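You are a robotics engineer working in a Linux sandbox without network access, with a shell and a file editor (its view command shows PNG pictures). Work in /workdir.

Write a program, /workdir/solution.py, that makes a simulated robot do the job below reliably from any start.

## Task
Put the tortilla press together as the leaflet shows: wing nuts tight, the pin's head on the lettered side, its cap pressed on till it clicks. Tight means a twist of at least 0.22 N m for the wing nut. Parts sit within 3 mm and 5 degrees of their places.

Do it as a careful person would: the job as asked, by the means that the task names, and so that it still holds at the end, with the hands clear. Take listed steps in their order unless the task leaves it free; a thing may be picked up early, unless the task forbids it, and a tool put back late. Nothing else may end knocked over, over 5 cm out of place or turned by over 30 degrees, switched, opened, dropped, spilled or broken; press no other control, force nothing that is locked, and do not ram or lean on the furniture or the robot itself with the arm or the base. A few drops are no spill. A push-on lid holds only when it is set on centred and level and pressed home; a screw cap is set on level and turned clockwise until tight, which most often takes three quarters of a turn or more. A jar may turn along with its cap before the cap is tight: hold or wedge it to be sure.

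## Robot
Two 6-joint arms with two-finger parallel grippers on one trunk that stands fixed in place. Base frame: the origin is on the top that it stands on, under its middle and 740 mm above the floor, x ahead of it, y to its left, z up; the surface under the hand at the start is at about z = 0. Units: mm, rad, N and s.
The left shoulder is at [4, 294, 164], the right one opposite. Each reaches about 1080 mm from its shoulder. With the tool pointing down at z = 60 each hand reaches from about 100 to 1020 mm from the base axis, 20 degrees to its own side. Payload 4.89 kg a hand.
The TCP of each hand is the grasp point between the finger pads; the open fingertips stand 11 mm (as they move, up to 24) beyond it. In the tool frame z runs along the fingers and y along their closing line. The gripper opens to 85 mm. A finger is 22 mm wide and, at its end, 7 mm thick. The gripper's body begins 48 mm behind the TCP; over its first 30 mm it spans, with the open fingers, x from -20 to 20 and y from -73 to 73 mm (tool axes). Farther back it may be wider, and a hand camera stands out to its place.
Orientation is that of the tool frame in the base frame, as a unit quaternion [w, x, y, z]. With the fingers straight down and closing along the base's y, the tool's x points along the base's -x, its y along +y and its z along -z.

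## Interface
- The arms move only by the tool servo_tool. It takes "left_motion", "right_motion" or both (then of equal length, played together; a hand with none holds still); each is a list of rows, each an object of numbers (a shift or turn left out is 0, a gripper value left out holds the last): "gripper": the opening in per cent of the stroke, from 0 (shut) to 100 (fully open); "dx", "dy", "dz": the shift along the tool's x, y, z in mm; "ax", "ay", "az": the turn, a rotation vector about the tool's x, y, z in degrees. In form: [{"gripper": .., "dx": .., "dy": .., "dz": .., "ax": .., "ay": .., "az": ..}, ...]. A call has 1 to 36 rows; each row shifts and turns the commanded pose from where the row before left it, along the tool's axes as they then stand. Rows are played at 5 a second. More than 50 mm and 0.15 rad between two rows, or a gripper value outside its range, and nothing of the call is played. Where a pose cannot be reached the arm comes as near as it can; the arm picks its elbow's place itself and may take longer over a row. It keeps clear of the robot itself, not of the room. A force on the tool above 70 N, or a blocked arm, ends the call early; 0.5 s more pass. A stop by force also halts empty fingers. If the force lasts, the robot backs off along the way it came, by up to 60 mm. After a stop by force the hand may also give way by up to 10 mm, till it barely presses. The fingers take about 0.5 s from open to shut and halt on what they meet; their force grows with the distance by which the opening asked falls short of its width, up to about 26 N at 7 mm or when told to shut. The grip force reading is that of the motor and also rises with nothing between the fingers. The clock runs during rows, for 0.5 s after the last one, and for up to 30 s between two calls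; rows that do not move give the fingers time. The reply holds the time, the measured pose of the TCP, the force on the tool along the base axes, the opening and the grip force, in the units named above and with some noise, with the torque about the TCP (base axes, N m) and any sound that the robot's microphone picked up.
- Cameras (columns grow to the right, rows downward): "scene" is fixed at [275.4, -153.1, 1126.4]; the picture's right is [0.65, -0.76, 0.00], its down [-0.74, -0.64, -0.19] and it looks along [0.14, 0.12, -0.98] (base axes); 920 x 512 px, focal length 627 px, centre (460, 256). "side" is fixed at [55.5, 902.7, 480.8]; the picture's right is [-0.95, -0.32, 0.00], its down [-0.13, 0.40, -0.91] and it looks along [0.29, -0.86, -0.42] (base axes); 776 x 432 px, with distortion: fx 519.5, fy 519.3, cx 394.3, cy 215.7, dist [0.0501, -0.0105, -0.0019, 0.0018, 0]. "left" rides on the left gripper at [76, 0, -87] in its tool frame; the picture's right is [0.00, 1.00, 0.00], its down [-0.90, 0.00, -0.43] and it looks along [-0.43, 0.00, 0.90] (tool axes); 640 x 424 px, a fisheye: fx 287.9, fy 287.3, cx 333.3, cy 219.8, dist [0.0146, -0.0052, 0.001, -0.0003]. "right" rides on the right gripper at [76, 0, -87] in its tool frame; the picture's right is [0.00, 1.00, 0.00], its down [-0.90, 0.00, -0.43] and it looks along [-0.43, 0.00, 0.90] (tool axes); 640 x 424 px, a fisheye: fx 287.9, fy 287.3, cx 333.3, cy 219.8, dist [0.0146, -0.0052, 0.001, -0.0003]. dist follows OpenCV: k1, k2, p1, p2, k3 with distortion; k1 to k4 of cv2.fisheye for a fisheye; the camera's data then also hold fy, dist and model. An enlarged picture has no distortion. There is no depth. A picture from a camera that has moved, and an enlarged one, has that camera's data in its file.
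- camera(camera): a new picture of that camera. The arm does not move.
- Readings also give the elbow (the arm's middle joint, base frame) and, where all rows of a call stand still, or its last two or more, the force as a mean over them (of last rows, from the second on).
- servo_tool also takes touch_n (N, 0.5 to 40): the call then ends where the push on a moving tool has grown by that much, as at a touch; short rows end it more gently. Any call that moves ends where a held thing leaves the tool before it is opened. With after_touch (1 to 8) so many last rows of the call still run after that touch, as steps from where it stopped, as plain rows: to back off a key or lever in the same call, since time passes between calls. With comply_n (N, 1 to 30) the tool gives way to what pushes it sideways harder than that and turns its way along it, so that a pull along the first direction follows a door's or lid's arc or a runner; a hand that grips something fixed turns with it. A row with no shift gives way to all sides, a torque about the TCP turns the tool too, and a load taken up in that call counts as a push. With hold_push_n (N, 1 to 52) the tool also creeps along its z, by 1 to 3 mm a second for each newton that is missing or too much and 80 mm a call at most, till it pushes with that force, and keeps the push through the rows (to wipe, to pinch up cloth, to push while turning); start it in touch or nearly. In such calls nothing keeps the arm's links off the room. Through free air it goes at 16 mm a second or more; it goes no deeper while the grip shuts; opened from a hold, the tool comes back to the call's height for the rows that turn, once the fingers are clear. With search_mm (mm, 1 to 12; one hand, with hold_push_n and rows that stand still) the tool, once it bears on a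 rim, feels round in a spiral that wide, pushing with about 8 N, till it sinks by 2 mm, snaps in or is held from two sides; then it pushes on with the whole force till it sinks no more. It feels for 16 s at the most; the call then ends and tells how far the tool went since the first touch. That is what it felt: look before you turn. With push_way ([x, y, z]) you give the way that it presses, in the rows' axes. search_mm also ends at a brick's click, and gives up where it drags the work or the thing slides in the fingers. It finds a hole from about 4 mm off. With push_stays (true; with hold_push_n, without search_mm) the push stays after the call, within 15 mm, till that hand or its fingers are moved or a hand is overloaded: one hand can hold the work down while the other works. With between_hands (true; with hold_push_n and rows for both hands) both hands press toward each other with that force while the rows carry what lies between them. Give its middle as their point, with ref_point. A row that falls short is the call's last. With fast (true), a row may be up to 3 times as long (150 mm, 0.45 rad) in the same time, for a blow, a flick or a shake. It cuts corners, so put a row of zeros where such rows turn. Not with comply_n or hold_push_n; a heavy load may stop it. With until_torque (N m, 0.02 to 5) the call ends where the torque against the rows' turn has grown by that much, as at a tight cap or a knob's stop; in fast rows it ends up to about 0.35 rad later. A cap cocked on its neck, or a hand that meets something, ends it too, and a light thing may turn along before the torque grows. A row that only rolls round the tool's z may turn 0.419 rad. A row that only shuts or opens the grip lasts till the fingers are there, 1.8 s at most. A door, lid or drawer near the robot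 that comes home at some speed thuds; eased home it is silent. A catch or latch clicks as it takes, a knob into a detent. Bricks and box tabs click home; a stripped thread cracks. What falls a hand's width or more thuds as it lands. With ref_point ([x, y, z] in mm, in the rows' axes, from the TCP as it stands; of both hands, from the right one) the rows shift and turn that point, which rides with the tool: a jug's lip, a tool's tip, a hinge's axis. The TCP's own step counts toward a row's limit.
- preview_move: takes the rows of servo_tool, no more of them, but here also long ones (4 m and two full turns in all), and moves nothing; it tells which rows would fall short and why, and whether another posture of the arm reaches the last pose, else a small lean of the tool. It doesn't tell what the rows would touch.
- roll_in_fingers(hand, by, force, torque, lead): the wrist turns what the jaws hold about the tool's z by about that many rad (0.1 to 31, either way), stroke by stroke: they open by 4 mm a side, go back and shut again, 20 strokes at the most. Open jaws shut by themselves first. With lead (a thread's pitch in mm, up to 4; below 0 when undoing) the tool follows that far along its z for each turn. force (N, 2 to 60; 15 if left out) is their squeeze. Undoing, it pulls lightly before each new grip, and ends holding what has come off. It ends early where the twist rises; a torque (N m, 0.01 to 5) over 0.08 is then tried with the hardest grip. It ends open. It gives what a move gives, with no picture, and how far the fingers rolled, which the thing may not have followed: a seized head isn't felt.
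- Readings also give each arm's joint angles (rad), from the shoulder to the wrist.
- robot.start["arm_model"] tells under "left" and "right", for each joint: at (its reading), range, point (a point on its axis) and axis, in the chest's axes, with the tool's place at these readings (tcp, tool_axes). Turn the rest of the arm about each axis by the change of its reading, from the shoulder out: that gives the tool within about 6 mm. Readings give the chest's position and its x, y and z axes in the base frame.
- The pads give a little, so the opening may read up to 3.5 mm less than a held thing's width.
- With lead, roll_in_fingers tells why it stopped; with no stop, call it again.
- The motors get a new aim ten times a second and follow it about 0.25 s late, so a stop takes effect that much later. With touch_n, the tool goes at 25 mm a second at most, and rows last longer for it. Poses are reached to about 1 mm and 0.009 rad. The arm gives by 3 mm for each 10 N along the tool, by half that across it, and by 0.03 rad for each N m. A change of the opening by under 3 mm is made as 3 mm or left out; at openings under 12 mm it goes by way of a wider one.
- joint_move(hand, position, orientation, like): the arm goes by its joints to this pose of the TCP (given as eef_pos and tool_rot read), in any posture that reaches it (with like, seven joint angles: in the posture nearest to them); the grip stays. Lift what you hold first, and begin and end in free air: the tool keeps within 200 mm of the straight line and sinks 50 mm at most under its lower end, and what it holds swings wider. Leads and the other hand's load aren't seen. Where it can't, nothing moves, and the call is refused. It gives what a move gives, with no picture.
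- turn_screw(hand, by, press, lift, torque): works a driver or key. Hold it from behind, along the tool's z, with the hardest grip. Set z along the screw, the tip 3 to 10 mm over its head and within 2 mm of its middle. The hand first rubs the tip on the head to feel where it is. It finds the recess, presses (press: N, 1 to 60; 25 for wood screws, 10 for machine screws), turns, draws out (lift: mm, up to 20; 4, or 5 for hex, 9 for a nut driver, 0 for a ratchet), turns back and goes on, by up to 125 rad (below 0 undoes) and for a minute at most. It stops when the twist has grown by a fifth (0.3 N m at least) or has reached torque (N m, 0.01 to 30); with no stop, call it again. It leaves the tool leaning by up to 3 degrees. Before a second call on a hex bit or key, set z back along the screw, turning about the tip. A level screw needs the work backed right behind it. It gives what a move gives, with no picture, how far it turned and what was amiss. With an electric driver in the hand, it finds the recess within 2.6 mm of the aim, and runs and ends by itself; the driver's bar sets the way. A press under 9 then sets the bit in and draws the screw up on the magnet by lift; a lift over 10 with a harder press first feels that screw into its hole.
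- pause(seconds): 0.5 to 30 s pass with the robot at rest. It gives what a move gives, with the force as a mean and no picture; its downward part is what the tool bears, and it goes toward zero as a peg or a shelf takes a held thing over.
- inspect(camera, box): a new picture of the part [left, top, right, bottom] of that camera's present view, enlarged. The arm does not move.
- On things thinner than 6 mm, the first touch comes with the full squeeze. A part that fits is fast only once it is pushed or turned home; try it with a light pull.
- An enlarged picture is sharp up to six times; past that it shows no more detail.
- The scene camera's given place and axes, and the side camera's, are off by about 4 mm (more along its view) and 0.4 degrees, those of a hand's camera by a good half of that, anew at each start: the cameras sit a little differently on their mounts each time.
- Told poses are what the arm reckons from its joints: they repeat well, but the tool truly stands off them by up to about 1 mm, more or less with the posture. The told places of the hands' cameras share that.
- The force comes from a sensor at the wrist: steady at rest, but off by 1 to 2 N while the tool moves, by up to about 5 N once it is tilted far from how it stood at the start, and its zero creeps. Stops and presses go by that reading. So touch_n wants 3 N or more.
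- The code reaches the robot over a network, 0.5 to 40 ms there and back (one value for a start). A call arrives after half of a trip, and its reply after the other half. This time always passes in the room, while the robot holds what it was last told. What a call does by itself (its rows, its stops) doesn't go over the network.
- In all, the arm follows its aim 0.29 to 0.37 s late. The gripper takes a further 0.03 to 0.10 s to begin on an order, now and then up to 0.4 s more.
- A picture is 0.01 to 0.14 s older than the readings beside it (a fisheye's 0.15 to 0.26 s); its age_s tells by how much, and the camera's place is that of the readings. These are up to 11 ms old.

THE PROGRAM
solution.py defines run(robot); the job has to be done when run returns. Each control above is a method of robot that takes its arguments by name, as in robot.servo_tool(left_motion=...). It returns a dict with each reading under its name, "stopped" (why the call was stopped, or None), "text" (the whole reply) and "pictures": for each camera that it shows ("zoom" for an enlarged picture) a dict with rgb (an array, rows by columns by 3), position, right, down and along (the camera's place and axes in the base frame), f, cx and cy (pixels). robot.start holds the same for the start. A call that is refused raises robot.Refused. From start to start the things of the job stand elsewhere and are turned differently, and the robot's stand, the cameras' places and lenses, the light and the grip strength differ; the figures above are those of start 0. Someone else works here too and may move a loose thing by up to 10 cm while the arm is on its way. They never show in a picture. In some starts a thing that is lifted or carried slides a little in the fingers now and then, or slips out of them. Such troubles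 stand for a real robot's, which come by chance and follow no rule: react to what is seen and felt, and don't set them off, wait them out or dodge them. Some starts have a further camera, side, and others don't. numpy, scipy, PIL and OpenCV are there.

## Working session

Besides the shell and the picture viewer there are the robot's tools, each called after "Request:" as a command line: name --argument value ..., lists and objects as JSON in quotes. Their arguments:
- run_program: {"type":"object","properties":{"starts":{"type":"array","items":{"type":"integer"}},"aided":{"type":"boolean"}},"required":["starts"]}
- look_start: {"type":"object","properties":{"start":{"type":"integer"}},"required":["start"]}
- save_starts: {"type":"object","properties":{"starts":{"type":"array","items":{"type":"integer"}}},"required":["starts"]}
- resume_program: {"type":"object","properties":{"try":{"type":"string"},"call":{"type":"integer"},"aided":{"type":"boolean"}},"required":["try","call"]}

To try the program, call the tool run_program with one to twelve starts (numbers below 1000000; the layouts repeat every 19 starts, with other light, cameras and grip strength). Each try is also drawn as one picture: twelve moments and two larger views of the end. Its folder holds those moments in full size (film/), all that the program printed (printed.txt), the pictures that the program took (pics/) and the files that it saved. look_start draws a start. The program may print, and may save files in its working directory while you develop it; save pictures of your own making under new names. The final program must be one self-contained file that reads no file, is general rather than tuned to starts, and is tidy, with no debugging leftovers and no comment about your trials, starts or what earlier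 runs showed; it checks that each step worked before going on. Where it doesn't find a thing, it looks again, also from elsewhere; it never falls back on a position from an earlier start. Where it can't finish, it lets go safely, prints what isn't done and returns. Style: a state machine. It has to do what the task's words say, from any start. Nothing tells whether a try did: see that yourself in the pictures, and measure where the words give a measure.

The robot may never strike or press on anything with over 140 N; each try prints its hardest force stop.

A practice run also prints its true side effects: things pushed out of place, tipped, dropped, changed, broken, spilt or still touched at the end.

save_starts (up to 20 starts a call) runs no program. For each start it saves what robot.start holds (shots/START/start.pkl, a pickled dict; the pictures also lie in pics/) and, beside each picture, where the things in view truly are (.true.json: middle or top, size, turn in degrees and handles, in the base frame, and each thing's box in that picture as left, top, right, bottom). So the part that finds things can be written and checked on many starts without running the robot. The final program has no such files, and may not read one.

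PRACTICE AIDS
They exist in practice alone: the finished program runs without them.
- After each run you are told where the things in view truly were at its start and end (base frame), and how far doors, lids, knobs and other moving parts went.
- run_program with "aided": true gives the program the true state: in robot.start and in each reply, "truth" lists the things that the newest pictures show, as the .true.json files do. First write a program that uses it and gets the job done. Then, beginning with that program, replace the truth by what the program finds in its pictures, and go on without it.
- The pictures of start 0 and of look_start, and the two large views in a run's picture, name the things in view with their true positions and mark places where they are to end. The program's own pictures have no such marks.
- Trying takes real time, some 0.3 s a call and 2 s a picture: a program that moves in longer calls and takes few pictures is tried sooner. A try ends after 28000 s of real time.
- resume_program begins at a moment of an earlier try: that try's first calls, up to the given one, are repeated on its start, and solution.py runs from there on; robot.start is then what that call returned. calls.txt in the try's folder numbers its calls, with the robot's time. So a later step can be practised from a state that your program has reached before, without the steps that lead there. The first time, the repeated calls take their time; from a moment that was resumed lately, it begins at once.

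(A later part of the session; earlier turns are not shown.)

```bash
cd /workdir; cat src/f_arm.py; cat src/j_places.py; cat src/e_room.py
```

```text
# ---------------------------------------------------------------- moving an arm

DOWN = turn(Y, 180)
ROW_LIMIT = 36
FREE_STRIDE, NEAR_STRIDE, ROW_TURN = 46.0, 14.0, 8.2
# The room that a moving arm keeps to itself, its partner, the walls and the things; and what it may give up of that.
MARGINS, CONCESSION = np.array([21.0, 25.0, 4.0, 14.0]), np.array([3.0, 6.0, 2.0, 6.0])
# The other arm has to keep this much farther from an upper arm and its elbow.
ELBOW_BERTH = 22.0


def upright(position, yaw=0.0, pitch=0.0):
    """A tool pose with the fingers down; at yaw 0 the camera is on the robot's side."""
    return frame(position, (turn(Z, yaw) @ DOWN @ turn(Y, pitch))[:3, :3])


def between(start, end, stride=NEAR_STRIDE, swing=ROW_TURN):
    """Evenly spaced poses along the straight way from start, up to and with the end."""
    distance, degrees = gap(start, end)
    count = max(1, int(np.ceil(max(distance / stride, degrees / swing))))
    step = untwist(inverse(start) @ end)
    return [start @ twist(step * (k + 1) / count) for k in range(count)]


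def rows_through(start, poses):
    rows = []
    for pose in poses:
        step = untwist(inverse(start) @ pose)
        rows.append(dict(zip(("dx", "dy", "dz", "ax", "ay", "az"), np.r_[step[:3], np.degrees(step[3:])].tolist())))
        start = pose
    return rows


def effort(one, two):
    """Roughly the seconds that the way between two sets of joint angles takes."""
    return float(np.linalg.norm((np.asarray(one) - two) * (2.6, 2.2, 1.8, 1.4, 1.4, 1.3)))


def carry_balls(pose, balls):
    return np.column_stack([carry(pose, balls[:, :3]), balls[:, 3]])


class Arm:
    """One arm: its readings, what it holds, and moves that keep clear of the room."""

    def __init__(self, robot, name, room):
        self.robot, self.name, self.room = robot, name, room
        self.linkage = Linkage(robot.start["arm_model"][name], np.array(robot.start["chest position"]))
        self.partner, self.load, self.hold, self.held_width = None, None, None, 0.0
        self.mount, self.idle_force, self.margins, self.clicked = CAMERA_MOUNT, np.zeros(3), MARGINS, False
        self.note(robot.start)

    def note(self, reply):
        w, x, y, z = reply[f"{self.name}_tool_rot"]
        self.pose = frame(reply[f"{self.name}_eef_pos"], Rotation.from_quat([x, y, z, w]).as_matrix())
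        self.joints = np.delete(reply[f"{self.name}_joint angles"], 2)
        self.width = float(np.clip(reply[f"{self.name}_width"], 0, STROKE))
        self.force = np.array(reply.get(f"{self.name}_mean force", reply[f"{self.name}_wrist_force"]))
        self.torque = np.array(reply[f"{self.name}_wrist_torque"])
        self.clicked |= any(sound in str(reply.get("heard")) for sound in ("snap", "click"))
        if self.load:
            self.load.pose = self.pose @ self.hold

    def tare(self):
        """Keep what the wrist reads while the hand touches nothing."""
        self.idle_force = self.force

    # The room that a posture leaves

    def hand(self, tool, width=None):
        """Balls round the hand and what it holds."""
        balls = hand_balls(round(self.width if width is None else width))
        if self.load:
            balls = np.vstack([balls, carry_balls(self.hold, self.load.shape.balls)])
        return carry_balls(tool, balls)

    def body(self, joints=None):
        """Capsules round the whole arm."""
        capsules, tool = self.linkage.capsules(self.joints if joints is None else joints)
        capsules[2:4, 6] += ELBOW_BERTH
        hand = self.hand(tool)
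        return np.vstack([capsules, np.column_stack([hand[:, :3], hand[:, :3] + 0.01, hand[:, 3]])])

    def clearance(self, postures, others=None, with_hand=True, width=None):
        """The room beyond each of the margins at these joint angles. Others are the partner's capsules."""
        others = np.vstack([MAST, self.partner.body() if others is None else others])
        elbows, links, hands, own = [], [], [], np.inf
        for joints in postures:
            capsules, tool = self.linkage.capsules(joints)
            hand = self.hand(tool, width)
            own = min(own, separation(np.vstack([beads(capsules[5:]), hand]), capsules[:3]),
                      separation(hand, capsules[4:6]) + 12)
            elbows.append(beads(capsules[2:4]))
            links.append(beads(capsules[2:]))
            hands.append(hand)
        whole = np.vstack(links + hands)
        things = self.room.thing_distance(whole if with_hand else np.vstack(links), [self.load])
        partner = min(separation(whole, others), separation(np.vstack(elbows), others) - ELBOW_BERTH)
        return np.array([own, partner, self.room.wall_distance(whole), things]) - self.margins

    def reaches(self, pose, others=None, with_hand=True, width=None):
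        """The joint angles for a pose that leaves room enough, else None."""
        joints = self.linkage.solve(pose)
        if joints is not None and self.clearance([joints], others, with_hand, width).min() >= 0:
            return joints
        return None

    def free_near(self, pose):
        """The pose itself, or the nearest one beside it that leaves room enough."""
        offsets = [np.zeros(3)] + [far * side * axis for far in (20, 50, 90) for axis in (X, Y, Z) for side in SIDES]
        return next((near for near in (moved(pose, offset) for offset in offsets) if self.reaches(near) is not None), pose)

    def overhead(self, pose, others=None, width=None):
        """The lowest pose straight over this one from which the arm may swing freely."""
        least = None
        for above in (moved(pose, rise * Z) for rise in range(0, 241, 20)):
            joints = self.linkage.solve(above)
            if joints is None:
                break
            room_left = self.clearance([joints], others, width=width)
            if room_left.min() >= 0:
                return above
            least = np.minimum(room_left[:3], 0) - 1 if least is None else least
            if (room_left[:3] < least).any():
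                break
        return None

    # Finding a way

    def postures_between(self, start, end, fineness):
        count = max(1, int(np.ceil(effort(start, end) * fineness)))
        return [start + (end - start) * (k + 1) / count for k in range(count)]

    def waypoints(self, ends):
        """Postures to try on a way: over its ends, beside them, then all over the room."""
        for offset in [rise * Z for rise in (70, 150, 260)] + [(*aside, 10) for aside in circle(110, sides=6)]:
            for joints in ends:
                yield moved(self.linkage.chain(joints)[-1], offset)
        chance = np.random.default_rng(0)
        for _ in range(300):
            yield upright(chance.uniform((230, -450, 170), (560, 450, 460)), chance.uniform(-180, 180))

    def route(self, start, goal):
        """The corners of a short free way through joint space, or None."""
        least = np.minimum(0, self.clearance([start]) - 1)
        nodes, free = [start, goal], {}
        spare = (joints for joints in map(self.reaches, self.waypoints([start, goal])) if joints is not None)
        for extra in (0, 6, 15, 15, 25):
            nodes += islice(spare, extra)
            costs = np.array([[effort(a, b) + 0.3 for b in nodes] for a in nodes])
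            while True:
                for (a, b), clear in free.items():
                    costs[a, b] = costs[b, a] = costs[a, b] * clear
                before = dijkstra(costs, indices=1, return_predecessors=True)[1]
                if before[0] < 0:
                    break
                way = [0]
                while way[-1] != 1:
                    way.append(before[way[-1]])
                for a, b in zip(way, way[1:]):
                    if (a, b) not in free:
                        steps = self.postures_between(nodes[a], nodes[b], 14)
                        free[a, b] = all((self.clearance(some) >= least).all() for some in (steps[::-5], steps))
                    if not free[a, b]:
                        break
                else:
                    return [nodes[k] for k in way]
        return None

    def sweep(self, corners):
        """Tool poses, a row apart, along a way through joint space."""
        poses = [self.linkage.chain(corners[0])[-1]]
        for start, end in zip(corners, corners[1:]):
            fine = [self.linkage.chain(joints)[-1] for joints in self.postures_between(start, end, 30)]
            for pose, after in zip(fine, fine[1:]):
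                distance, degrees = gap(poses[-1], after)
                if distance > FREE_STRIDE or degrees > ROW_TURN:
                    poses.append(pose)
            poses.append(fine[-1])
        return poses[1:]

    def way_between(self, start, joints, goal):
        """Tool poses that rise out of the clutter, swing over and sink to the goal; None where there is no way."""
        leave, enter = self.overhead(start), self.overhead(goal)
        leave, joints = (start, joints) if leave is None else (leave, self.linkage.solve(leave))
        corners = None if enter is None else self.route(joints, self.linkage.solve(enter))
        if corners is None:
            return None
        poses = between(start, leave, 25) if gap(start, leave)[0] > 1 else []
        poses += self.sweep(corners)[:-1] + [enter]
        return poses + (between(enter, goal, 25) if gap(enter, goal)[0] > 1 else [])

    # Moving

    def call(self, rows, partner_rows=None, **options):
        if partner_rows:
            options[f"{self.partner.name}_motion"] = partner_rows
        reply = self.robot.servo_tool(**{f"{self.name}_motion": rows}, **options)
        for arm in (self, self.partner):
            arm.note(reply)
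        if self.load and self.width < min(1.0, self.held_width - 0.8):
            lost, self.load = self.load, None
            self.room.things.remove(lost)
            raise Mishap(f"the {lost.kind} slipped out of the fingers")
        return reply

    def follow(self, poses):
        """Go through poses that lie a row apart."""
        steps = [step for start, end in zip([self.pose] + poses, poses) for step in between(start, end, 49.5, 8.5)]
        rows = rows_through(self.pose, steps) + [{}] * 3
        for first in range(0, len(rows), ROW_LIMIT):
            reply = self.call(rows[first:first + ROW_LIMIT])
            if reply["stopped"]:
                raise Trouble(f"the {self.name} arm was stopped: {reply['stopped']}")
        if gap(self.pose, poses[-1])[0] > 9:
            raise Trouble(f"the {self.name} arm fell short")

    def glide(self, pose, stride=NEAR_STRIDE):
        self.follow(between(self.pose, pose, stride))

    def feel(self, offset, force, stride=1.5):
        """Shift by the offset, but stop at a touch of this force. Tells whether there was one."""
        rows = rows_through(self.pose, between(self.pose, moved(self.pose, offset), stride)) + [{}]
        return any(self.call(rows[first:first + ROW_LIMIT], touch_n=force)["stopped"]
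                   for first in range(0, len(rows), ROW_LIMIT))

    def settle(self, pose, spot, way, tolerance=0.35):
        """Bring a spot of the tool closely in line with where the pose has it, coming along the way.

        The joints stick on small steps, so each correction backs off first.
        """
        self.glide(pose)
        for _ in range(6):
            miss = carry(pose, spot) - carry(self.pose, spot)
            across = miss - (miss @ way) * way
            if np.linalg.norm(across) < tolerance:
                return
            aim = moved(self.pose, 0.75 * miss)
            aside = moved(aim, -3 * unit(across) - 5 * way)
            self.follow([aside, aside, moved(aim, -4 * way), aim])

    def travel(self, goal):
        poses = self.way_between(self.pose, self.joints, goal)
        if poses is None:
            self.margins = MARGINS - CONCESSION
            poses, self.margins = self.way_between(self.pose, self.joints, goal), MARGINS
        if poses is None:
            raise Trouble(f"no free way for the {self.name} arm")
        self.follow(poses)

    def open(self, width=STROKE):
        if abs(width - self.width) > 2.5:
            self.call([{"gripper": 100 * min(width, STROKE) / STROKE}, {}])

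    def shut(self, stops=()):
        """Shut the fingers, by way of these openings."""
        self.call([row for width in (*stops, 0) for row in ({"gripper": 100 * width / STROKE}, {})] + [{}])

    # Taking pictures

    def eye(self, tool=None):
        return (self.pose if tool is None else tool) @ self.mount

    def picture(self, box):
        picture = self.robot.inspect(camera=self.name, box=[int(edge) for edge in box])["pictures"]["zoom"]
        own, other = (arm.linkage.capsules(arm.joints)[0] for arm in (self, self.partner))
        view = View(picture, self.eye(), [(None, jaws(round(self.width))[0], self.pose)],
                    np.vstack([MAST, own[:4], other]))
        view.mind(self.room.things)
        return view

    def zoom(self, point, size):
        """An enlarged picture of what lies within the size (mm) round the point."""
        lens = self.robot.start["pictures"][self.name]
        sight = carry(inverse(self.eye()), point)
        limits = np.array(lens["rgb"].shape[1::-1])
        half = np.clip(lens["f"] * np.arctan(size / 2 / np.linalg.norm(sight)), 54, 150)
        middle = np.clip(fisheye_pixels(lens, sight), half, limits - half)
        return self.picture(np.r_[middle - half, middle + half])


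# ---------------------------------------------------------------- the places in the press

# For each part, in mm along its way in: the stretch over which it may meet the press, how far before that it
# hovers to be lined up, and how far short of its place the hand may stay.
ENTRIES = {"plate": (6, 6, 6), "block": (36, 24, 2.2), "washer": (12, 24, 7), "nut": (10, 24, 8),
           "lever": (32, 24, 2.2), "pin": (75, 8, 2.2), "cap": (11, 8, 4)}
STROKE_TURN, STROKE_OPENING = 180.0, 46.0
PIN_SAG = 0.7


class Place:
    """Where a part goes and the way it comes in, in the base's frame.

    Its key point (in its own frame) has to line up with the landmark, a piece of the base seen at the sight points.
    """

    def __init__(self, name, kind, pose, way, key, landmark, sights):
        self.name, self.kind, self.pose, self.way = name, kind, pose, way
        self.key, self.landmark, self.sights = np.array(key, float), landmark, np.array(sights, float)
        self.entry, self.hover, self.slack = ENTRIES[kind]
        self.twins = spins(Z, 15) if kind == "nut" else TWINS[kind]
        self.thing = None


def press_places():
    """The places in the leaflet's order."""
    tips = {side: (STUD_X, side * STUD_Y, STUD_TOP) for side in SIDES}
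    names = {1: "plain", -1: "lettered"}
    places = [Place("top plate", "plate", shift(AXLE_X, 0, BASE_TOP), -Z, (0, 0, 9),
                    Shape([stud_solid(side) for side in SIDES], spacing=0.5), list(tips.values()))]
    for kind, title, x, z, key in (("block", "bearing block", STUD_X - BLOCK_HOLE, BASE_TOP + 12, (BLOCK_HOLE, 0, -12)),
                                   ("washer", "washer", STUD_X, BLOCK_TOP + 1, (0, 0, 0)),
                                   ("nut", "wing nut", STUD_X, BLOCK_TOP + 2, (0, 0, 0))):
        places += [Place(f"{title} on the {names[side]} side", kind, shift(x, side * STUD_Y, z), -Z, key,
                         STUDS[side], [tips[side]]) for side in SIDES]
    pivot, lying = shift(PIVOT_X, 0, PIVOT_Z), turn(X, -90)
    return places + [
        Place("lever", "lever", pivot, -Z, (0, 0, 0), POST, [(PIVOT_X, 0, 112)]),
        Place("lever pin", "pin", pivot @ lying @ shift(z=-POST_HALF - PIN_HEAD), Y, (0, 0, PIN_LENGTH), POST,
              [(PIVOT_X, -POST_HALF - 7, PIVOT_Z + 5)]),
        Place("pin cap", "cap", shift(z=-PIN_SAG) @ pivot @ lying @ shift(z=POST_HALF + 2.5), -Y, (0, 0, 0), POST,
              [(PIVOT_X, POST_HALF + 7, PIVOT_Z + 5)])]


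def placing_path(place, tool, way):
    """The tool poses that putting a part in its place passes through, the last one first."""
    if place.kind == "washer":
        tool = moved(tool, -4.5 * way)
    path = [moved(tool, -back * way) for back in (0, place.entry / 2, place.entry + 3, place.entry + place.hover)]
    if place.kind == "nut":
        return [moved(tool, 3 * Z) @ turn(Z, degrees) for degrees in np.linspace(STROKE_TURN + 10, 20, 6)] + path[1:]
    return [moved(tool, 25 * Z)] + path if abs(way[2]) < 0.5 else path


def backing_tools(head):
    """Poses in which shut fingers bear on the pin's head, whose face has this pose."""
    tools = []
    for spin, flip, tilt in product(spins(Z, 20), SIDES, (0, 20, 40, 60)):
        contact = np.array([11 * flip, 0, fingertip(0) - (0 if tilt else 9)])
        square = frame(rotation=np.column_stack([flip * Z, -flip * Y, X]))
        tools.append(head @ spin @ square @ turn(Y, flip * tilt) @ shift(*-contact))
    return tools


def backing(arm, pin, partner_tools):
    """The handiest pose for backing the pin while the other hand is at those poses, with its cost."""
    head = levelled("pin", pin.pose)
    others = np.vstack([arm.partner.body(arm.partner.linkage.solve(tool)) for tool in partner_tools])
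    for cost, tool in sorted(((awkwardness(arm, tool), tool) for tool in backing_tools(head)),
                             key=lambda option: option[0])[:24]:
        path = [moved(tool, back * head[:3, 2]) for back in (6, 0, -12)]
        if (cost < np.inf and leeway(arm, path, 0, [pin], others) > 1.5
                and arm.overhead(path[-1], others, 0) is not None):
            return cost, tool
    return np.inf, None


def rate_placing(place, room, thing):
    way = room.first("base").pose[:3, :3] @ place.way

    def rate(arm, grip, tool):
        path = placing_path(place, tool, way)
        openings = ((STROKE_OPENING, 0),) if place.kind == "nut" else ((grip.width + 9, 0), (grip.width + 4, 1))
        if arm.overhead(path[-1], width=grip.width) is None:
            return np.inf, 0
        cost, opening = min((extra + tightness(leeway(arm, path, opening, [thing])), opening)
                            for opening, extra in openings)
        if place.kind == "cap" and cost < np.inf:
            cost += backing(arm.partner, room.first("pin"), [moved(tool, 5 * way), path[-1]])[0]
        return cost, opening
    return rate


def fit_for_placing(kind, grip):
    """A nut has to be held square to be turned."""
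    return kind != "nut" or (grip.tool[2, 2] < -0.99 and np.linalg.norm(inverse(grip.tool)[:2, 3]) < 3.8)


# ---------------------------------------------------------------- the room

TABLE_WIDTH, TRUNK_FRONT = 1200.0, 135.0
MAST = np.array([[0, 0, 20, 0, 0, 60, 75], [0, 0, 60, -20, 0, 1000, 20]], float)


class Trouble(Exception):
    """A step did not go as it should."""


class Mishap(Trouble):
    """A thing has been moved or has slipped, through no fault of the plan."""


class Thing:
    """Something on the table, with its pose as last seen or carried."""

    def __init__(self, kind, pose):
        self.kind, self.shape, self.pose, self.examined = kind, SHAPES[kind], pose, False
        self.berth = 12.0 if kind == "leaflet" else 0.0

    @property
    def middle(self):
        return carry(self.pose, self.shape.centre)

    def distance(self, balls):
        return self.shape.distance(carry(inverse(self.pose), balls[:, :3]), balls[:, 3] + self.berth / 2)


class Room:
    """The table with its things, and the walls ahead and to the right with their shelf and sill."""

    def __init__(self):
        self.things = []
        self.front, self.right = np.inf, -np.inf

    def all(self, kind):
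        return [thing for thing in self.things if thing.kind == kind]

    def first(self, kind):
        return next(iter(self.all(kind)), None)

    def wall_distance(self, balls):
        x, y, z, radius = balls.T
        shelf = np.maximum(self.front - 235 - x, 770 - z)
        sill = np.max([y - self.right - 60, x - self.front + 600, 320 - z], 0)
        return float((np.min([self.front - 8 - x, y - self.right - 2, shelf, sill], 0) - radius).min())

    def thing_distance(self, balls, ignore=()):
        return min([float((balls[:, 2] - balls[:, 3]).min())]
                   + [thing.distance(balls) for thing in self.things if thing not in ignore])

    def hand_distance(self, tool, width, ignore=()):
        """The least gap between the hand, finely modelled, and the table or a thing on it."""
        fingers, points = jaws(round(width))
        world = carry(tool, points)
        least = float(world[:, 2].min())
        for thing in self.things:
            if thing not in ignore and np.linalg.norm(thing.middle - tool[:3, 3]) < thing.shape.radius + 170:
                near = thing.shape.distance(carry(inverse(thing.pose), world), thing.berth)
                if near < 12:
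                    near = min(near, fingers.distance(carry(inverse(tool) @ thing.pose, thing.shape.skin)))
                least = min(least, near)
        return least

    def hides(self, points, eye, skip=None):
        """Whether a tall thing stands between the eye and any of the points."""
        return any(thing.shape.hides(carry(inverse(thing.pose), points), carry(inverse(thing.pose), eye), 0).any()
                   for thing in self.things if thing is not skip and thing.kind in ("base", "plate", "lever", "leaflet"))

    def height(self, point, ignore=()):
        """The top of whatever flat thing lies under the point."""
        tops = [0.0]
        for thing in self.things:
            if thing.kind in FLATS and thing not in ignore:
                top = thing.pose[2, 3] + FLATS[thing.kind]
                if thing.shape.solids[0].depth(carry(inverse(thing.pose), [point[0], point[1], top - 4])) < 0:
                    tops.append(top)
        return max(tops)
```

```bash
cd /workdir; cat src/h_find.py; cat src/g_eyes.py; cat dev/harness.py; cat dev/mk.py
```

```text
# ---------------------------------------------------------------- finding the large things

MAP_STEP = 2.0
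MAP_X, MAP_Y = np.arange(40, 700, MAP_STEP), np.arange(-700, 660, MAP_STEP)
TEAL = np.array([-0.36, 0.04])
BOARDS = ("plate board", "fittings board")
PAPER = np.array([0.09, 0.09])
# For each: the size and middle of its top face, and the heights at which that may lie.
FACES = {
    "base": ((300, 190), (0, 0, 23), (23,)),
    "plate": ((185, 180), (-117.5, 0, 17), (27, 17)),
    "plate board": ((290, 280), (0, 0, 9), (9,)),
    "fittings board": ((220, 240), (0, 0, 9), (9,)),
    "lever": ((256, 22), (122, 0, 12), (34, 24, 29)),
}


def table_edge(picture, eye, outward, across):
    """How far the wood of the table reaches outward, in a wide picture; None where no edge shows."""
    steps = np.arange(450, 850, 4.0)
    pixels = fisheye_pixels(picture, carry(inverse(eye), steps[:, None, None] * outward + across))
    strip = cv2.remap(tones(picture["rgb"], 0.7), pixels.astype(np.float32) - 0.5, None, cv2.INTER_LINEAR)
    fall = np.convolve(np.percentile(strip[..., 1], 60, axis=1), np.repeat([-0.2, 0.2], 5), "valid")
    return float(steps[fall.argmax() + 4] + 2) if fall.max() > 0.06 else None


def on_map(view, image, height):
    """An image of this view laid out on the table's map; zero where the view has nothing."""
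    pixels = view.project(np.stack(np.broadcast_arrays(MAP_X[:, None], MAP_Y, height), -1))
    return cv2.remap(image.astype(np.float32), pixels.astype(np.float32), None, cv2.INTER_LINEAR)


def open_ground(view, room, through, overhang=-20):
    """Where the view shows the table, or things of the kinds that are looked through."""
    x, y = (MAP_X[0], room.front - 12), (room.right + 20, room.right + TABLE_WIDTH + overhang)
    mask = (view.silhouette([box(x, y, (0, 25))], frame()) > view.robot_mask).astype(np.uint8)
    for thing in room.things:
        margin = 16 if thing.kind == "leaflet" else 3.5
        mask &= 1 - view.silhouette(thing.shape.solids[thing.kind in through:], thing.pose, margin)
    mask[:4], mask[-4:], mask[:, :4], mask[:, -4:] = 0, 0, 0, 0
    return mask


def blend(views, images, masks, height):
    """The mean on the map of the views' images, each where its mask holds."""
    weights = [on_map(view, mask, height)[..., None] > 0.99 for view, mask in zip(views, masks)]
    total = sum(np.atleast_3d(on_map(view, image, height)) * weight
                for view, image, weight in zip(views, images, weights))
    return (total / np.maximum(sum(weights), 1)).astype(np.float32)


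def edge_lean(view, height):
    """For each cell of the map, twice the direction across its edge, as a vector that grows with the contrast."""
    image = on_map(view, view.tones, height)
    gx, gy = cv2.Sobel(image, -1, 0, 1, scale=1 / 8), cv2.Sobel(image, -1, 1, 0, scale=1 / 8)
    xx, xy, yy = (gx * gx).sum(2), (gx * gy).sum(2), (gy * gy).sum(2)
    return np.dstack([xx - yy, 2 * xy]) / (xx + yy + 0.012 ** 2)[..., None]


def rectangles(views, masks, size, height, count):
    """The likeliest places of a level rectangle at this height: (x, y, yaw), best first."""
    weights = [on_map(view, mask, height)[..., None] > 0.99 for view, mask in zip(views, masks)]
    lean = sum(edge_lean(view, height) * weight for view, weight in zip(views, weights)) / np.maximum(sum(weights), 1)
    lean = cv2.GaussianBlur(lean.astype(np.float32), (0, 0), 0.8)
    cells = np.array(lean.shape[:2])
    length, width = (round(edge / MAP_STEP / 2) for edge in size)
    found = []
    for yaw in np.arange(0, 180, 2.0):
        axes = turn(Z, yaw)[:2, :2]
        extent = (np.abs(axes.T) @ cells).astype(int)
        origin = cells / 2 - axes @ extent / 2
        turned = cv2.warpAffine(lean @ turn(Z, 2 * yaw)[:2, 0].astype(np.float32),
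                                np.column_stack([axes[::-1, ::-1], origin[::-1]]), tuple(extent[::-1]),
                                flags=cv2.INTER_LINEAR | cv2.WARP_INVERSE_MAP)
        ends = cv2.blur(np.maximum(turned, 0), (2 * width + 1, 1))
        sides = cv2.blur(np.maximum(-turned, 0), (1, 2 * length + 1))
        score = sum(np.roll(np.sqrt(np.abs(edge)), side * step, axis) for side in SIDES
                    for edge, step, axis in ((ends, length, 0), (sides, width, 1)))
        for _ in range(3):
            best, cell = cv2.minMaxLoc(score)[1::2]
            cv2.circle(score, cell, 5, 0, -1)
            found.append((best, *((origin + axes @ cell[::-1]) * MAP_STEP + (MAP_X[0], MAP_Y[0])), yaw))
    places = []
    for _, x, y, yaw in sorted(found, reverse=True):
        if all(np.hypot(x - a, y - b) > 9 or abs((yaw - c + 90) % 180 - 90) > 5 for a, b, c in places):
            places.append((x, y, yaw))
    return places[:count]


def colour_fit(kind, pose, views):
    """How well the colours suit: the boards are teal up to their edges, the parts are wooden."""
    size, middle, _ = FACES[kind]

    def shares(grow):
        corners = np.array([(1, 1), (-1, 1), (-1, -1), (1, -1), (1, 1)]) * (np.divide(size, 2) + grow)
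        ring = np.vstack([np.linspace(a, b, 15) for a, b in zip(corners, corners[1:])])
        seen = np.vstack([view.colours(carry(pose, lift_outline(ring, 2, 1) + middle)) for view in views])
        return np.sum([seen[:, 1] < -0.1, seen[:, 1] + seen[:, 2] > 0.27], 1) / (len(seen) + 1)

    teal, wooden = shares(-7)
    return teal * (1 - shares(8)[0]) if kind in BOARDS else wooden


def fit_large(kind, pose, views, reaches=(6, 4, 2.5, 1.5), thing=None, fallen=False):
    shape = SHAPES[kind]
    spread = ((8, 8, 8, 5, 5, 4) if fallen else (8, 8, 0.3, 2, 0.3, 4) if kind == "lever"
              else (8, 8, 0.01 if kind in BOARDS else 0.3, 0.02, 0.02, 4))
    return refine([(shape, view) for view in views], pose, pose @ shift(*shape.centre), spread, reaches, thing)


def show_room(views, room):
    for view in views:
        view.mind(room.things)


def still_there(thing, views, least):
    pose = fit_large(thing.kind, thing.pose, views, thing=thing)
    return gap(pose, thing.pose)[0] < 8 and support(thing.shape, pose, views, thing, 1.5) > least


def allowed(kind, point, ruled_out):
    """Ruled out are pairs of a kind and a point where a close look did not bear it out."""
    return all(kind != other or np.linalg.norm((point - spot)[:2]) > 20 for other, spot in ruled_out)


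def find_flat(kind, views, room, ruled_out, fallen=False):
    """The best pose of a large thing with a flat top, and how well the pictures bear it out.

    A fallen thing may lie aslant, and on the press.
    """
    size, middle, heights = FACES[kind]
    show_room(views, room)
    masks = [open_ground(view, room, FLATS if fallen else BOARDS, 40) for view in views]
    leans = [turn(Y, degrees) for degrees in ((0, 13, -13) if fallen else (0,))]
    fits, loose = [(0.0, frame())], [thing for thing in room.things if thing.kind not in BOARDS]
    for height in range(36, 110, 14) if fallen else heights:
        for x, y, yaw in rectangles(views, masks, size, height, 5):
            if not allowed(kind, np.array([x, y, 0]), ruled_out) or (kind in BOARDS and room.height((x, y), loose)):
                continue
            for flip, lean in product(range(0, 360, 90 if abs(size[0] - size[1]) <= 10 else 180), leans):
                pose = shift(x, y, height) @ turn(Z, yaw + flip) @ lean @ shift(*np.negative(middle))
                pose = fit_large(kind, pose, views, fallen=fallen)
                fits.append((support(SHAPES[kind], pose, views, slack=1.5) * colour_fit(kind, pose, views), pose))
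    return max(fits, key=lambda fit: fit[0])


def find_leaflet(views, room):
    """The leaflet's pose from the edge where its paper meets the table, and how well that shows."""
    show_room(views, room)
    colours = blend(views, [view.tones[..., 1:] for view in views],
                    [open_ground(view, room, BOARDS) for view in views], 3)
    teal = colours[colours[..., 0] < -0.2]
    cast = np.median(teal, 0) - TEAL if len(teal) > 500 else 0
    paper = (np.linalg.norm(colours - cast - PAPER, axis=2) < 0.1) & colours.any(2)
    paper = cv2.morphologyEx(paper.astype(np.uint8), cv2.MORPH_OPEN, np.ones((3, 3), np.uint8))
    count, labels, stats, _ = cv2.connectedComponentsWithStats(
        cv2.morphologyEx(paper, cv2.MORPH_CLOSE, np.ones((7, 7), np.uint8)))
    if count < 2:
        return 0.0, frame()
    cells = np.argwhere(labels == 1 + stats[1:, cv2.CC_STAT_AREA].argmax()) * MAP_STEP + (MAP_X[0], MAP_Y[0])
    fits = []
    for yaw in np.arange(-40, 41, 2.0):
        local = cells @ turn(Z, yaw)[:2, :2]
        foot = np.percentile(local[:, 0], 1)
        along = local[local[:, 0] < foot + 12, 1]
        fits.append((len(along), turn(Z, yaw) @ shift(foot, np.mean(np.percentile(along, (1, 99))))))
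    pose = fit_large("leaflet", max(fits, key=lambda fit: fit[0])[1], views, (12, 8, 5, 3, 2))
    return support(SHAPES["leaflet"], pose, views, slack=3), pose


# ---------------------------------------------------------------- finding the small things

WANTED = {"block": 2, "washer": 2, "nut": 2, "pin": 1, "cap": 1}
HOLDERS = [("washer", (-60, 20, 19)), ("washer", (0, 20, 19)), ("pin", (65, 11, 21))]
# The share of its edges that a close picture of a thing shows at the least.
SURE = {"block": 0.7, "washer": 0.75, "nut": 0.58, "pin": 0.58, "cap": 0.65, "plate": 0.5, "lever": 0.5}
# The ways a thing may lie, as (roll, pitch, step of the yaw, range of the yaw); the usual ones first.
LIES = {
    "block": ([(0, 0, 8, 360), (90, 0, 8, 360), (-90, 0, 8, 360), (180, 0, 8, 360)],
              [(roll, pitch, 8, 360) for roll in (0, 90, -90) for pitch in (15, -15)]
              + [(roll, 0, 8, 360) for roll in (25, -25)] + [(0, 90, 12, 360), (0, -90, 12, 360)]),
    "washer": ([(0, 0, 360, 360)], [(25, 0, 45, 360), (50, 0, 30, 360), (70, 0, 20, 360), (90, 0, 8, 180)]),
    "nut": ([(0, 0, 10, 180), (114, 0, 10, 360)],
            [(roll, pitch, 12, 360) for roll, pitch in ((0, 22), (0, 50), (25, 0), (55, 0), (85, 0), (145, 0),
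                                                        (180, 0), (110, 22), (110, -22), (30, 30), (-30, 30))]),
    "pin": ([(90, 0, 3, 360), (96, 0, 3, 360)], [(80, 0, 3, 360), (104, 0, 3, 360), (0, 0, 360, 360)]),
    "cap": ([(0, 0, 360, 360), (180, 0, 360, 360), (90, 0, 15, 360)], [(35, 0, 30, 360), (65, 0, 20, 360),
                                                                      (115, 0, 20, 360), (145, 0, 30, 360)]),
}


# All the ways, more coarsely, for a thing that has fallen onto others.
TUMBLES = {"block": list(product(range(0, 360, 20), range(-60, 61, 20), [20], [360])),
           "nut": list(product(range(0, 181, 20), range(-80, 81, 20), [20], [360])),
           "washer": list(product(range(0, 91, 15), [0], [20], [360])),
           "pin": list(product(range(55, 140, 7), [0], [5], [360])),
           "cap": list(product(range(0, 181, 20), [0], [20], [360]))}


def strange_edges(view, room):
    """The edges in each direction that no known thing accounts for, and where the view can tell."""
    mask = open_ground(view, room, FLATS)
    for thing in room.things:
        if thing.kind in FLATS:
            for corner in carry(thing.pose, thing.shape.solids[0].corners[2::5]):
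                cv2.circle(mask, view.project(corner).astype(int), round(7 * view.scale(corner)), 0, -1)
    contrast = view.edges[0] * mask
    return view.strength(contrast) * contrast / (contrast + 0.04), mask


def strange_spots(views, room):
    """The map of places where unaccounted edges cross, as they do all round a small part."""
    crossings, masks = [], []
    for view in views:
        edges, mask = strange_edges(view, room)
        gathered = np.array([cv2.GaussianBlur(image, (0, 0), 6 * view.focal / view.pose[2, 3]) for image in edges])
        crossings.append(np.minimum(gathered, np.roll(gathered, DIRECTIONS // 2, 0)).mean(0))
        masks.append(cv2.dilate(mask, np.ones((17, 17), np.uint8)))
    return blend(views, crossings, masks, 14)[..., 0]


def fit_small(kind, pose, views, reaches, thing=None, spread=(3, 3, 3, 10, 10, 10)):
    shape = SHAPES[kind]
    return refine([(shape, view) for view in views], pose, frame(carry(pose, shape.centre)), spread, reaches, thing)


def identify(kind, lies, views, point, reach, grid, thing=None, tries=5):
    """Fits of a small thing that lies within reach of the point: (support, pose), best first."""
    shape = SHAPES[kind]
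    poses = [moved(turn(Z, yaw) @ turn(Y, pitch) @ turn(X, roll) @ shift(*-shape.centre), point)
             for roll, pitch, step, whole in lies for yaw in range(0, whole, step)]
    fits = [fit_small(kind, pose, views, grid * np.array([2.5, 1.8, 1.2, 0.8]), thing)
            for pose in slide(shape, poses, views, reach, thing, grid)[:tries]]
    return sorted(((support(shape, pose, views, thing, 0.45 * grid), pose) for pose in fits), key=lambda fit: -fit[0])


def redness(kind, pose, views):
    corners = SHAPES[kind].solids[0].corners
    points = carry(pose, (corners + corners.mean(0)) / 2)
    seen = np.vstack([view.colours(points) for view in views])
    return float(np.median(seen[:, 1])) if len(seen) else 0.0


def name_spot(kinds, views, room, point):
    """The kind of thing that best accounts for the edges at a point: (merit, kind, pose)."""
    views = [view for view in views if view.contains(view.project(point))]
    show_room(views, room)
    strange = [strange_edges(view, room)[0].max(0) * view.silhouette([lathe([(20, -1), (20, 1)])], frame(point))
               for view in views]
    options = []
    for kind in kinds:
        shape = SHAPES[kind]
        share, pose = identify(kind, LIES[kind][0], views, point, (shape.radius, shape.radius, 8), 1.6, tries=3)[0]
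        inside = sum(np.sum(edges * view.silhouette(shape.solids, pose, 2.5)) for edges, view in zip(strange, views))
        covered = inside / (1e-6 + sum(np.sum(edges) for edges in strange))
        red = redness(kind, pose, views)
        suits = red > 0.6 if kind == "cap" else 0.15 < red < 1.0 if kind == "block" else red < 0.6
        options.append((share * covered ** 0.5 * (1 if suits else 0.4), kind, pose))
    return max(options, key=lambda option: option[0])


def missing_small(room):
    return [kind for kind, count in WANTED.items() if len(room.all(kind)) < count]


def find_small(views, room, ruled_out):
    """Add the small things that the room lacks: those on their holders, then those that lie about."""
    def kinds_at(point):
        return [kind for kind in missing_small(room) if allowed(kind, point, ruled_out)]

    board = room.first("fittings board")
    show_room(views, room)
    for kind, holder in HOLDERS if board else ():
        point = carry(board.pose, holder)
        if kind in kinds_at(point) and all(np.linalg.norm(thing.middle - point) > 12 for thing in room.all(kind)):
            share, pose = identify(kind, LIES[kind][0], views, point, (8, 8, 3), 1.6, tries=3)[0]
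            if share > 0.75 * SURE[kind]:
                room.things.append(Thing(kind, pose))
    tried = []
    while missing_small(room) and len(tried) < 14:
        spots = strange_spots(views, room)
        for cell in tried:
            cv2.circle(spots, cell, 8, 0, -1)
        tried.append(cv2.minMaxLoc(spots)[3])
        point = np.array([MAP_X[tried[-1][1]], MAP_Y[tried[-1][0]], 0])
        point[2] = room.height(point) + 9
        if kinds_at(point):
            merit, kind, pose = name_spot(kinds_at(point), views, room, point)
            if merit > 0.3:
                room.things.append(Thing(kind, pose))


# ---------------------------------------------------------------- looking

def calibrate(arm):
    """Find how the camera truly sits on the hand, from the finger pads at two openings."""
    sights = []
    for width, spots, size in ((21.25, (0,), 66), (STROKE, (-45, 45), 58)):
        arm.open(width)
        arm.call([{}])
        pads, links = Shape(finger_pads(width, rounded=True), spacing=0.7), Shape(finger_links(width), spacing=9.0)
        for spot in spots:
            view = arm.zoom(carry(arm.pose, (4, spot, fingertip(width) - 22)), size)
            view.pose, view.blockers = CAMERA_MOUNT, [(None, links, frame())]
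            sights.append((pads, view))
    arm.mount = fit_mount(sights)


def fit_mount(sights):
    fits = [refine(sights, shift(*CAMERA_MOUNT[:3, 2] * along), CAMERA_MOUNT, (3, 3, 5, 0.3, 0.3, 0.3),
                   (4, 3, 2, 1, 0.6, 0.4, 0.3), prior=frame()) for along in (0, -4, 4)]
    best = max(fits, key=lambda fit: sum(support(shape, fit, [view], slack=0.15) for shape, view in sights))
    return inverse(best) @ CAMERA_MOUNT


def sighting(point, distance, slant, yaw, pitch=0.0):
    """The tool pose whose camera sees the point so far off and so many degrees from the tool's z."""
    spot = CAMERA_MOUNT[:3, 3] + distance * np.array([-np.sin(np.radians(slant)), 0, np.cos(np.radians(slant))])
    return upright(point, yaw, pitch) @ shift(*-spot)


def viewpoints(arm, point, distance, way, apart, near, thing):
    """Free poses with a clear sight of the point, best first.

    The camera should stand so many degrees apart from the way, and the joints near to those given.
    """
    options, spots = [], point + np.column_stack([circle(5, sides=4), np.full(4, 4)])
    for far, slant, yaw, pitch in product((1, 1.35), (0, 27), range(-180, 180, 30), (0, 22, -22)):
        pose = sighting(point, far * distance, slant, yaw, pitch)
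        joints = arm.linkage.solve(pose)
        if joints is not None:
            astray = abs(angle(arm.eye(pose)[:3, 3] - point, way) - apart)
            options.append((astray / 3 + effort(near, joints) + 6 * far, pose))
    return (pose for _, pose in sorted(options, key=lambda option: option[0])
            if arm.reaches(pose) is not None and not arm.room.hides(spots, arm.eye(pose)[:3, 3], thing))


def look(arm, point, size, way=Z, apart=0.0, near=None, thing=None):
    """A close picture of what lies within the size (mm) round the point."""
    near = arm.joints if near is None else near
    pose = next(viewpoints(arm, point, max(160, 1.1 * size), way, apart, near, thing), None)
    if pose is None:
        raise Trouble(f"the {arm.name} hand has no sight of a thing")
    arm.travel(pose)
    return arm.zoom(point, size)


def look_twice(arm, point, size, near=None, thing=None):
    """Close pictures from above and aslant."""
    first = look(arm, point, size, near=near, thing=thing)
    return [first, look(arm, point, size, first.pose[:3, 3] - point, 30, near, thing)]


# ================================================================ DEV HARNESS
import resource, pickle, time, traceback, sys, base64, zlib
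SNAP = None
class Tap:
    def __init__(s, robot):
        s.r, s.start, s.Refused, s.n, s.last, s.calls = robot, robot.start, robot.Refused, 0, robot.start, []
        if SNAP: s.start = {**robot.start, **SNAP['start']}; s.n = SNAP['n']
        s.truth = {}
        s.see(robot.start)
    def see(s, r):
        t = r.get('truth')
        if t: s.truth = t
    def __getattr__(s, name):
        f = getattr(s.r, name)
        def call(**kw):
            s.n += 1
            r = f(**kw); s.see(r)
            if 't' in r: s.last = r
            for p in r.get('pictures', {}).values(): p['call'] = s.n
            s.calls.append((s.n, name, kw, {k: v for k, v in r.items() if k != 'pictures'}))
            heard = [l for l in r.get('text', '').split('\n') if 'click' in l or 'thud' in l or 'crack' in l or 'sound' in l or 'heard' in l]
            if r.get('stopped') or heard: print(f"   [{s.n}] {str(r.get('stopped'))[11:70]} {heard or ''}")
            return r
        return call
_view_init = View.__init__
def _vi(self, picture, *a, **k):
    _view_init(self, picture, *a, **k); self.call = picture.get('call'); self.width = CUR.get('width', 85)
View.__init__ = _vi
CUR = {}
_picture = Arm.picture
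def _pic(self, box):
    CUR['width'] = round(self.width); return _picture(self, box)
Arm.picture = _pic
def shape_key(shape):
    return next((k for k, v in SHAPES.items() if v is shape), None)
def pack(view, skip=None):
    return dict(call=view.call, pose=view.pose, f=view.focal, c=view.centre + .5, tool=view.blockers[0][2], width=view.width,
                in_hand=[(shape_key(s), p) for o, s, p in view.blockers[1:] if o is not skip], capsules=view.capsules)
LOG = []
SUP = []
_support = support
def support(shape, pose, views, *a, **k):
    q = _support(shape, pose, views, *a, **k)
    if CUR.get('on'): SUP.append((q, pose, views))
    return q
def six(p): return untwist(p) * [1, 1, 1, 57.3, 57.3, 57.3]
def traced(name, subject):
    f = globals()[name]
    def g(*a, **k):
        CUR['on'] = True; SUP.clear(); th = subject(*a); before = th.pose.copy(); err = None
        try: r = f(*a, **k); return r
        except Trouble as e: err = e; r = None; raise
        finally:
            pose = r if name == 'locate_base' and r is not None else r[1] if name == 'best_fit' and r else th.pose
            hit = [e for e in SUP if e[1] is pose] or sorted(SUP, key=lambda e: e[0])
            if hit:
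                q, pose, views = hit[-1]
                ref = shift(*(a[1].sights.mean(0) if name == 'locate_base' else th.shape.centre))
                print(f"   {name} {th.kind} q={q:.2f} moved {six(inverse(before @ ref) @ pose @ ref).round(1)} pics {[v.call for v in views]}", err or '')
                LOG.append(dict(what='fit', name=name, kind=th.kind, q=q, pose=pose, before=before, views=[pack(v, th) for v in views], n=CUR['tap'].n))
            CUR['on'] = False; SUP.clear()
    globals()[name] = g
traced('examine', lambda arm, th: th); traced('confirm', lambda arm, th: th); traced('measure_hold', lambda arm, g: arm.load); traced('locate_base', lambda b, *a: b)
_best_fit = best_fit
traced('best_fit', lambda th, *a: th); _traced_fit = best_fit
def best_fit(*a): return _best_fit(*a) if CUR.get('on') else _traced_fit(*a)
def save(tap):
    pickle.dump(dict(log=LOG, calls=tap.calls, start={k: v for k, v in tap.start.items() if k != 'pictures'}), open('log.pkl', 'wb'))
np.set_printoptions(precision=2, suppress=True, linewidth=200)
def true_pose(e):
    kind = {'press base': 'base', 'top plate': 'plate', 'press lever': 'lever', 'lever pin': 'pin', 'bearing block': 'block', 'pin cap': 'cap',
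            'wing nut': 'nut', 'press leaflet': 'leaflet'}.get(e['name'], e['name'])
    R = turn(Z, e['yaw'] + (90 if kind == 'leaflet' else 0))
    if kind == 'pin': R = R @ turn(X, -90)
    elif e['tilt'] > 30: R = R @ turn(X, e['tilt'])
    return kind, moved(R @ shift(*-SHAPES[kind].centre), e['centre'])
def setup(robot):
    tap = Tap(robot); room = Room()
    arms = [Arm(tap, n, room) for n in ('left', 'right')]
    arms[0].partner, arms[1].partner = arms[::-1]
    return tap, room, arms
def snapshot(job, tap):
    st = {k: tap.start[k] for k in ('arm_model', 'chest position')}
    st['pictures'] = {h: dict({k: v for k, v in tap.start['pictures'][h].items() if k != 'rgb'}, rgb=np.zeros((424, 640, 0), np.uint8)) for h in ('left', 'right')}
    T = job.room.things
    return dict(n=tap.n, start=st, things=[(t.kind, t.pose, t.examined) for t in T], walls=(job.room.front, job.room.right),
                places=[T.index(p.thing) if p.thing else None for p in job.places], mounts=[a.mount for a in job.arms])
def restore(job):
    for k, p, e in SNAP['things']: job.room.things.append(Thing(k, twist(untwist(p)))); job.room.things[-1].examined = e
    job.room.front, job.room.right = SNAP['walls']
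    for p, i in zip(job.places, SNAP['places']): p.thing = None if i is None else job.room.things[i]
    for a, m in zip(job.arms, SNAP['mounts']): a.mount = m
STOP_AFTER = None
class Enough(BaseException): pass
def run(robot):
    out = sys.stdout; sys.stdout = open('trace.txt', 'w')
    try: run_job(robot)
    finally: sys.stdout.close(); sys.stdout = out
    print(*[l[:150] for l in open('trace.txt').read().split('\n') if l.startswith(('setback', 'not done', 'end', 'Trace'))], sep='\n')
def run_job(robot):
    tap = CUR['tap'] = Tap(robot); job = Job(tap)
    def wrap(name):
        f = getattr(job, name)
        def g():
            if name == 'choose':
                LOG.append(dict(what='snap', snap=snapshot(job, tap))); save(tap)
                if STOP_AFTER is not None and len(job.placed) >= STOP_AFTER: raise Enough
            print(f"{name} call {tap.n} t={tap.last.get('t', 0):.0f} cpu={time.process_time():.0f} mem={resource.getrusage(0).ru_maxrss // 1024}", job.place.name if name == 'inspect' else '', flush=True)
            r = f()
            if name == 'make_plan':
                p = job.plan; print(f"   plan {p.arm.name} staging={job.staging} w{p.grip.width} g{p.grip.cost:.1f} take {p.take.cost:.1f}/{angle(p.take.tool[:3,2],-Z):.0f}deg/o{p.take.opening} put {p.put.cost:.1f}/{angle(p.put.tool[:3,2],-Z):.0f}deg")
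            if name == 'survey': print('   ', '; '.join(f'{t.kind} {t.middle.round().astype(int).tolist()}' for t in job.room.things if t not in job.placed))
            return r
        setattr(job, name, g)
    for name, f in list(vars(Job).items()):
        if callable(f) and f.__code__.co_argcount == 1 and name not in ('run',) and not name.startswith('_') and name not in NOT_STATES: wrap(name)
    if SNAP: restore(job); job.get_ready = lambda: job.choose
    try: job.run()
    except Enough: pass
    except Exception: traceback.print_exc(file=sys.stdout)
    save(tap); print('end t', tap.last.get('t'), 'calls', tap.n)
NOT_STATES = ('count_miss',)
def tell(name, say):
    f = globals()[name]
    def g(*a, **k):
        r = f(*a, **k); m = say(r, *a)
        if m: print(m)
        return r
    globals()[name] = g
tell('lower', lambda r, arm, *a: arm.load and len(a) == 4 and a[3] == 1.5 and f'short {r:.1f}')
tell('feel_round', lambda r, *a: f'short after search {r:.1f}')
tell('misplacement', lambda r, place, base, pose: f'verify {place.name} {r[0]:.1f} {r[1]:.1f} {untwist(inverse(base.pose @ place.pose) @ pose)[:3]}')
tell('start_thread', lambda r, arm: f'thread {r}')
tell('screw_down', lambda r, arm, seat: f'screwed {r} torque {arm.torque[2]:.2f}')
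tell('press_together', lambda r, arm, goal, way: f'pressed {r} {shortfall(arm, goal, way):.1f}')
tell('grounded', lambda r, room, th, pose: f'   grounded {th.kind} {r[2, 3] - pose[2, 3]:.1f}')
# usage: mk.py [stop_after] [run dir] [number of parts placed]   -> dev build; prints the call to resume from
import sys,pickle,base64,zlib,subprocess
tail=f"STOP_AFTER={sys.argv[1] if len(sys.argv)>1 else None}\n"
if len(sys.argv)>2:
    S=[e['snap'] for e in pickle.load(open(f'/workdir/runs/{sys.argv[2]}/log.pkl','rb'))['log'] if e['what']=='snap']
    s=[s for s in S if sum(p is not None for p in s['places'])==int(sys.argv[3])][int(sys.argv[4]) if len(sys.argv)>4 else 0]
    tail+=f"SNAP=pickle.loads(zlib.decompress(base64.b64decode({base64.b64encode(zlib.compress(pickle.dumps(s)))!r})))\n"; print('resume at call',s['n'])
import os
if os.environ.get('EXTRA'): tail+=open(os.environ['EXTRA']).read()
open('/tmp/tail.py','w').write(tail); subprocess.run(['/workdir/dev/build.sh','/tmp/tail.py'])
```

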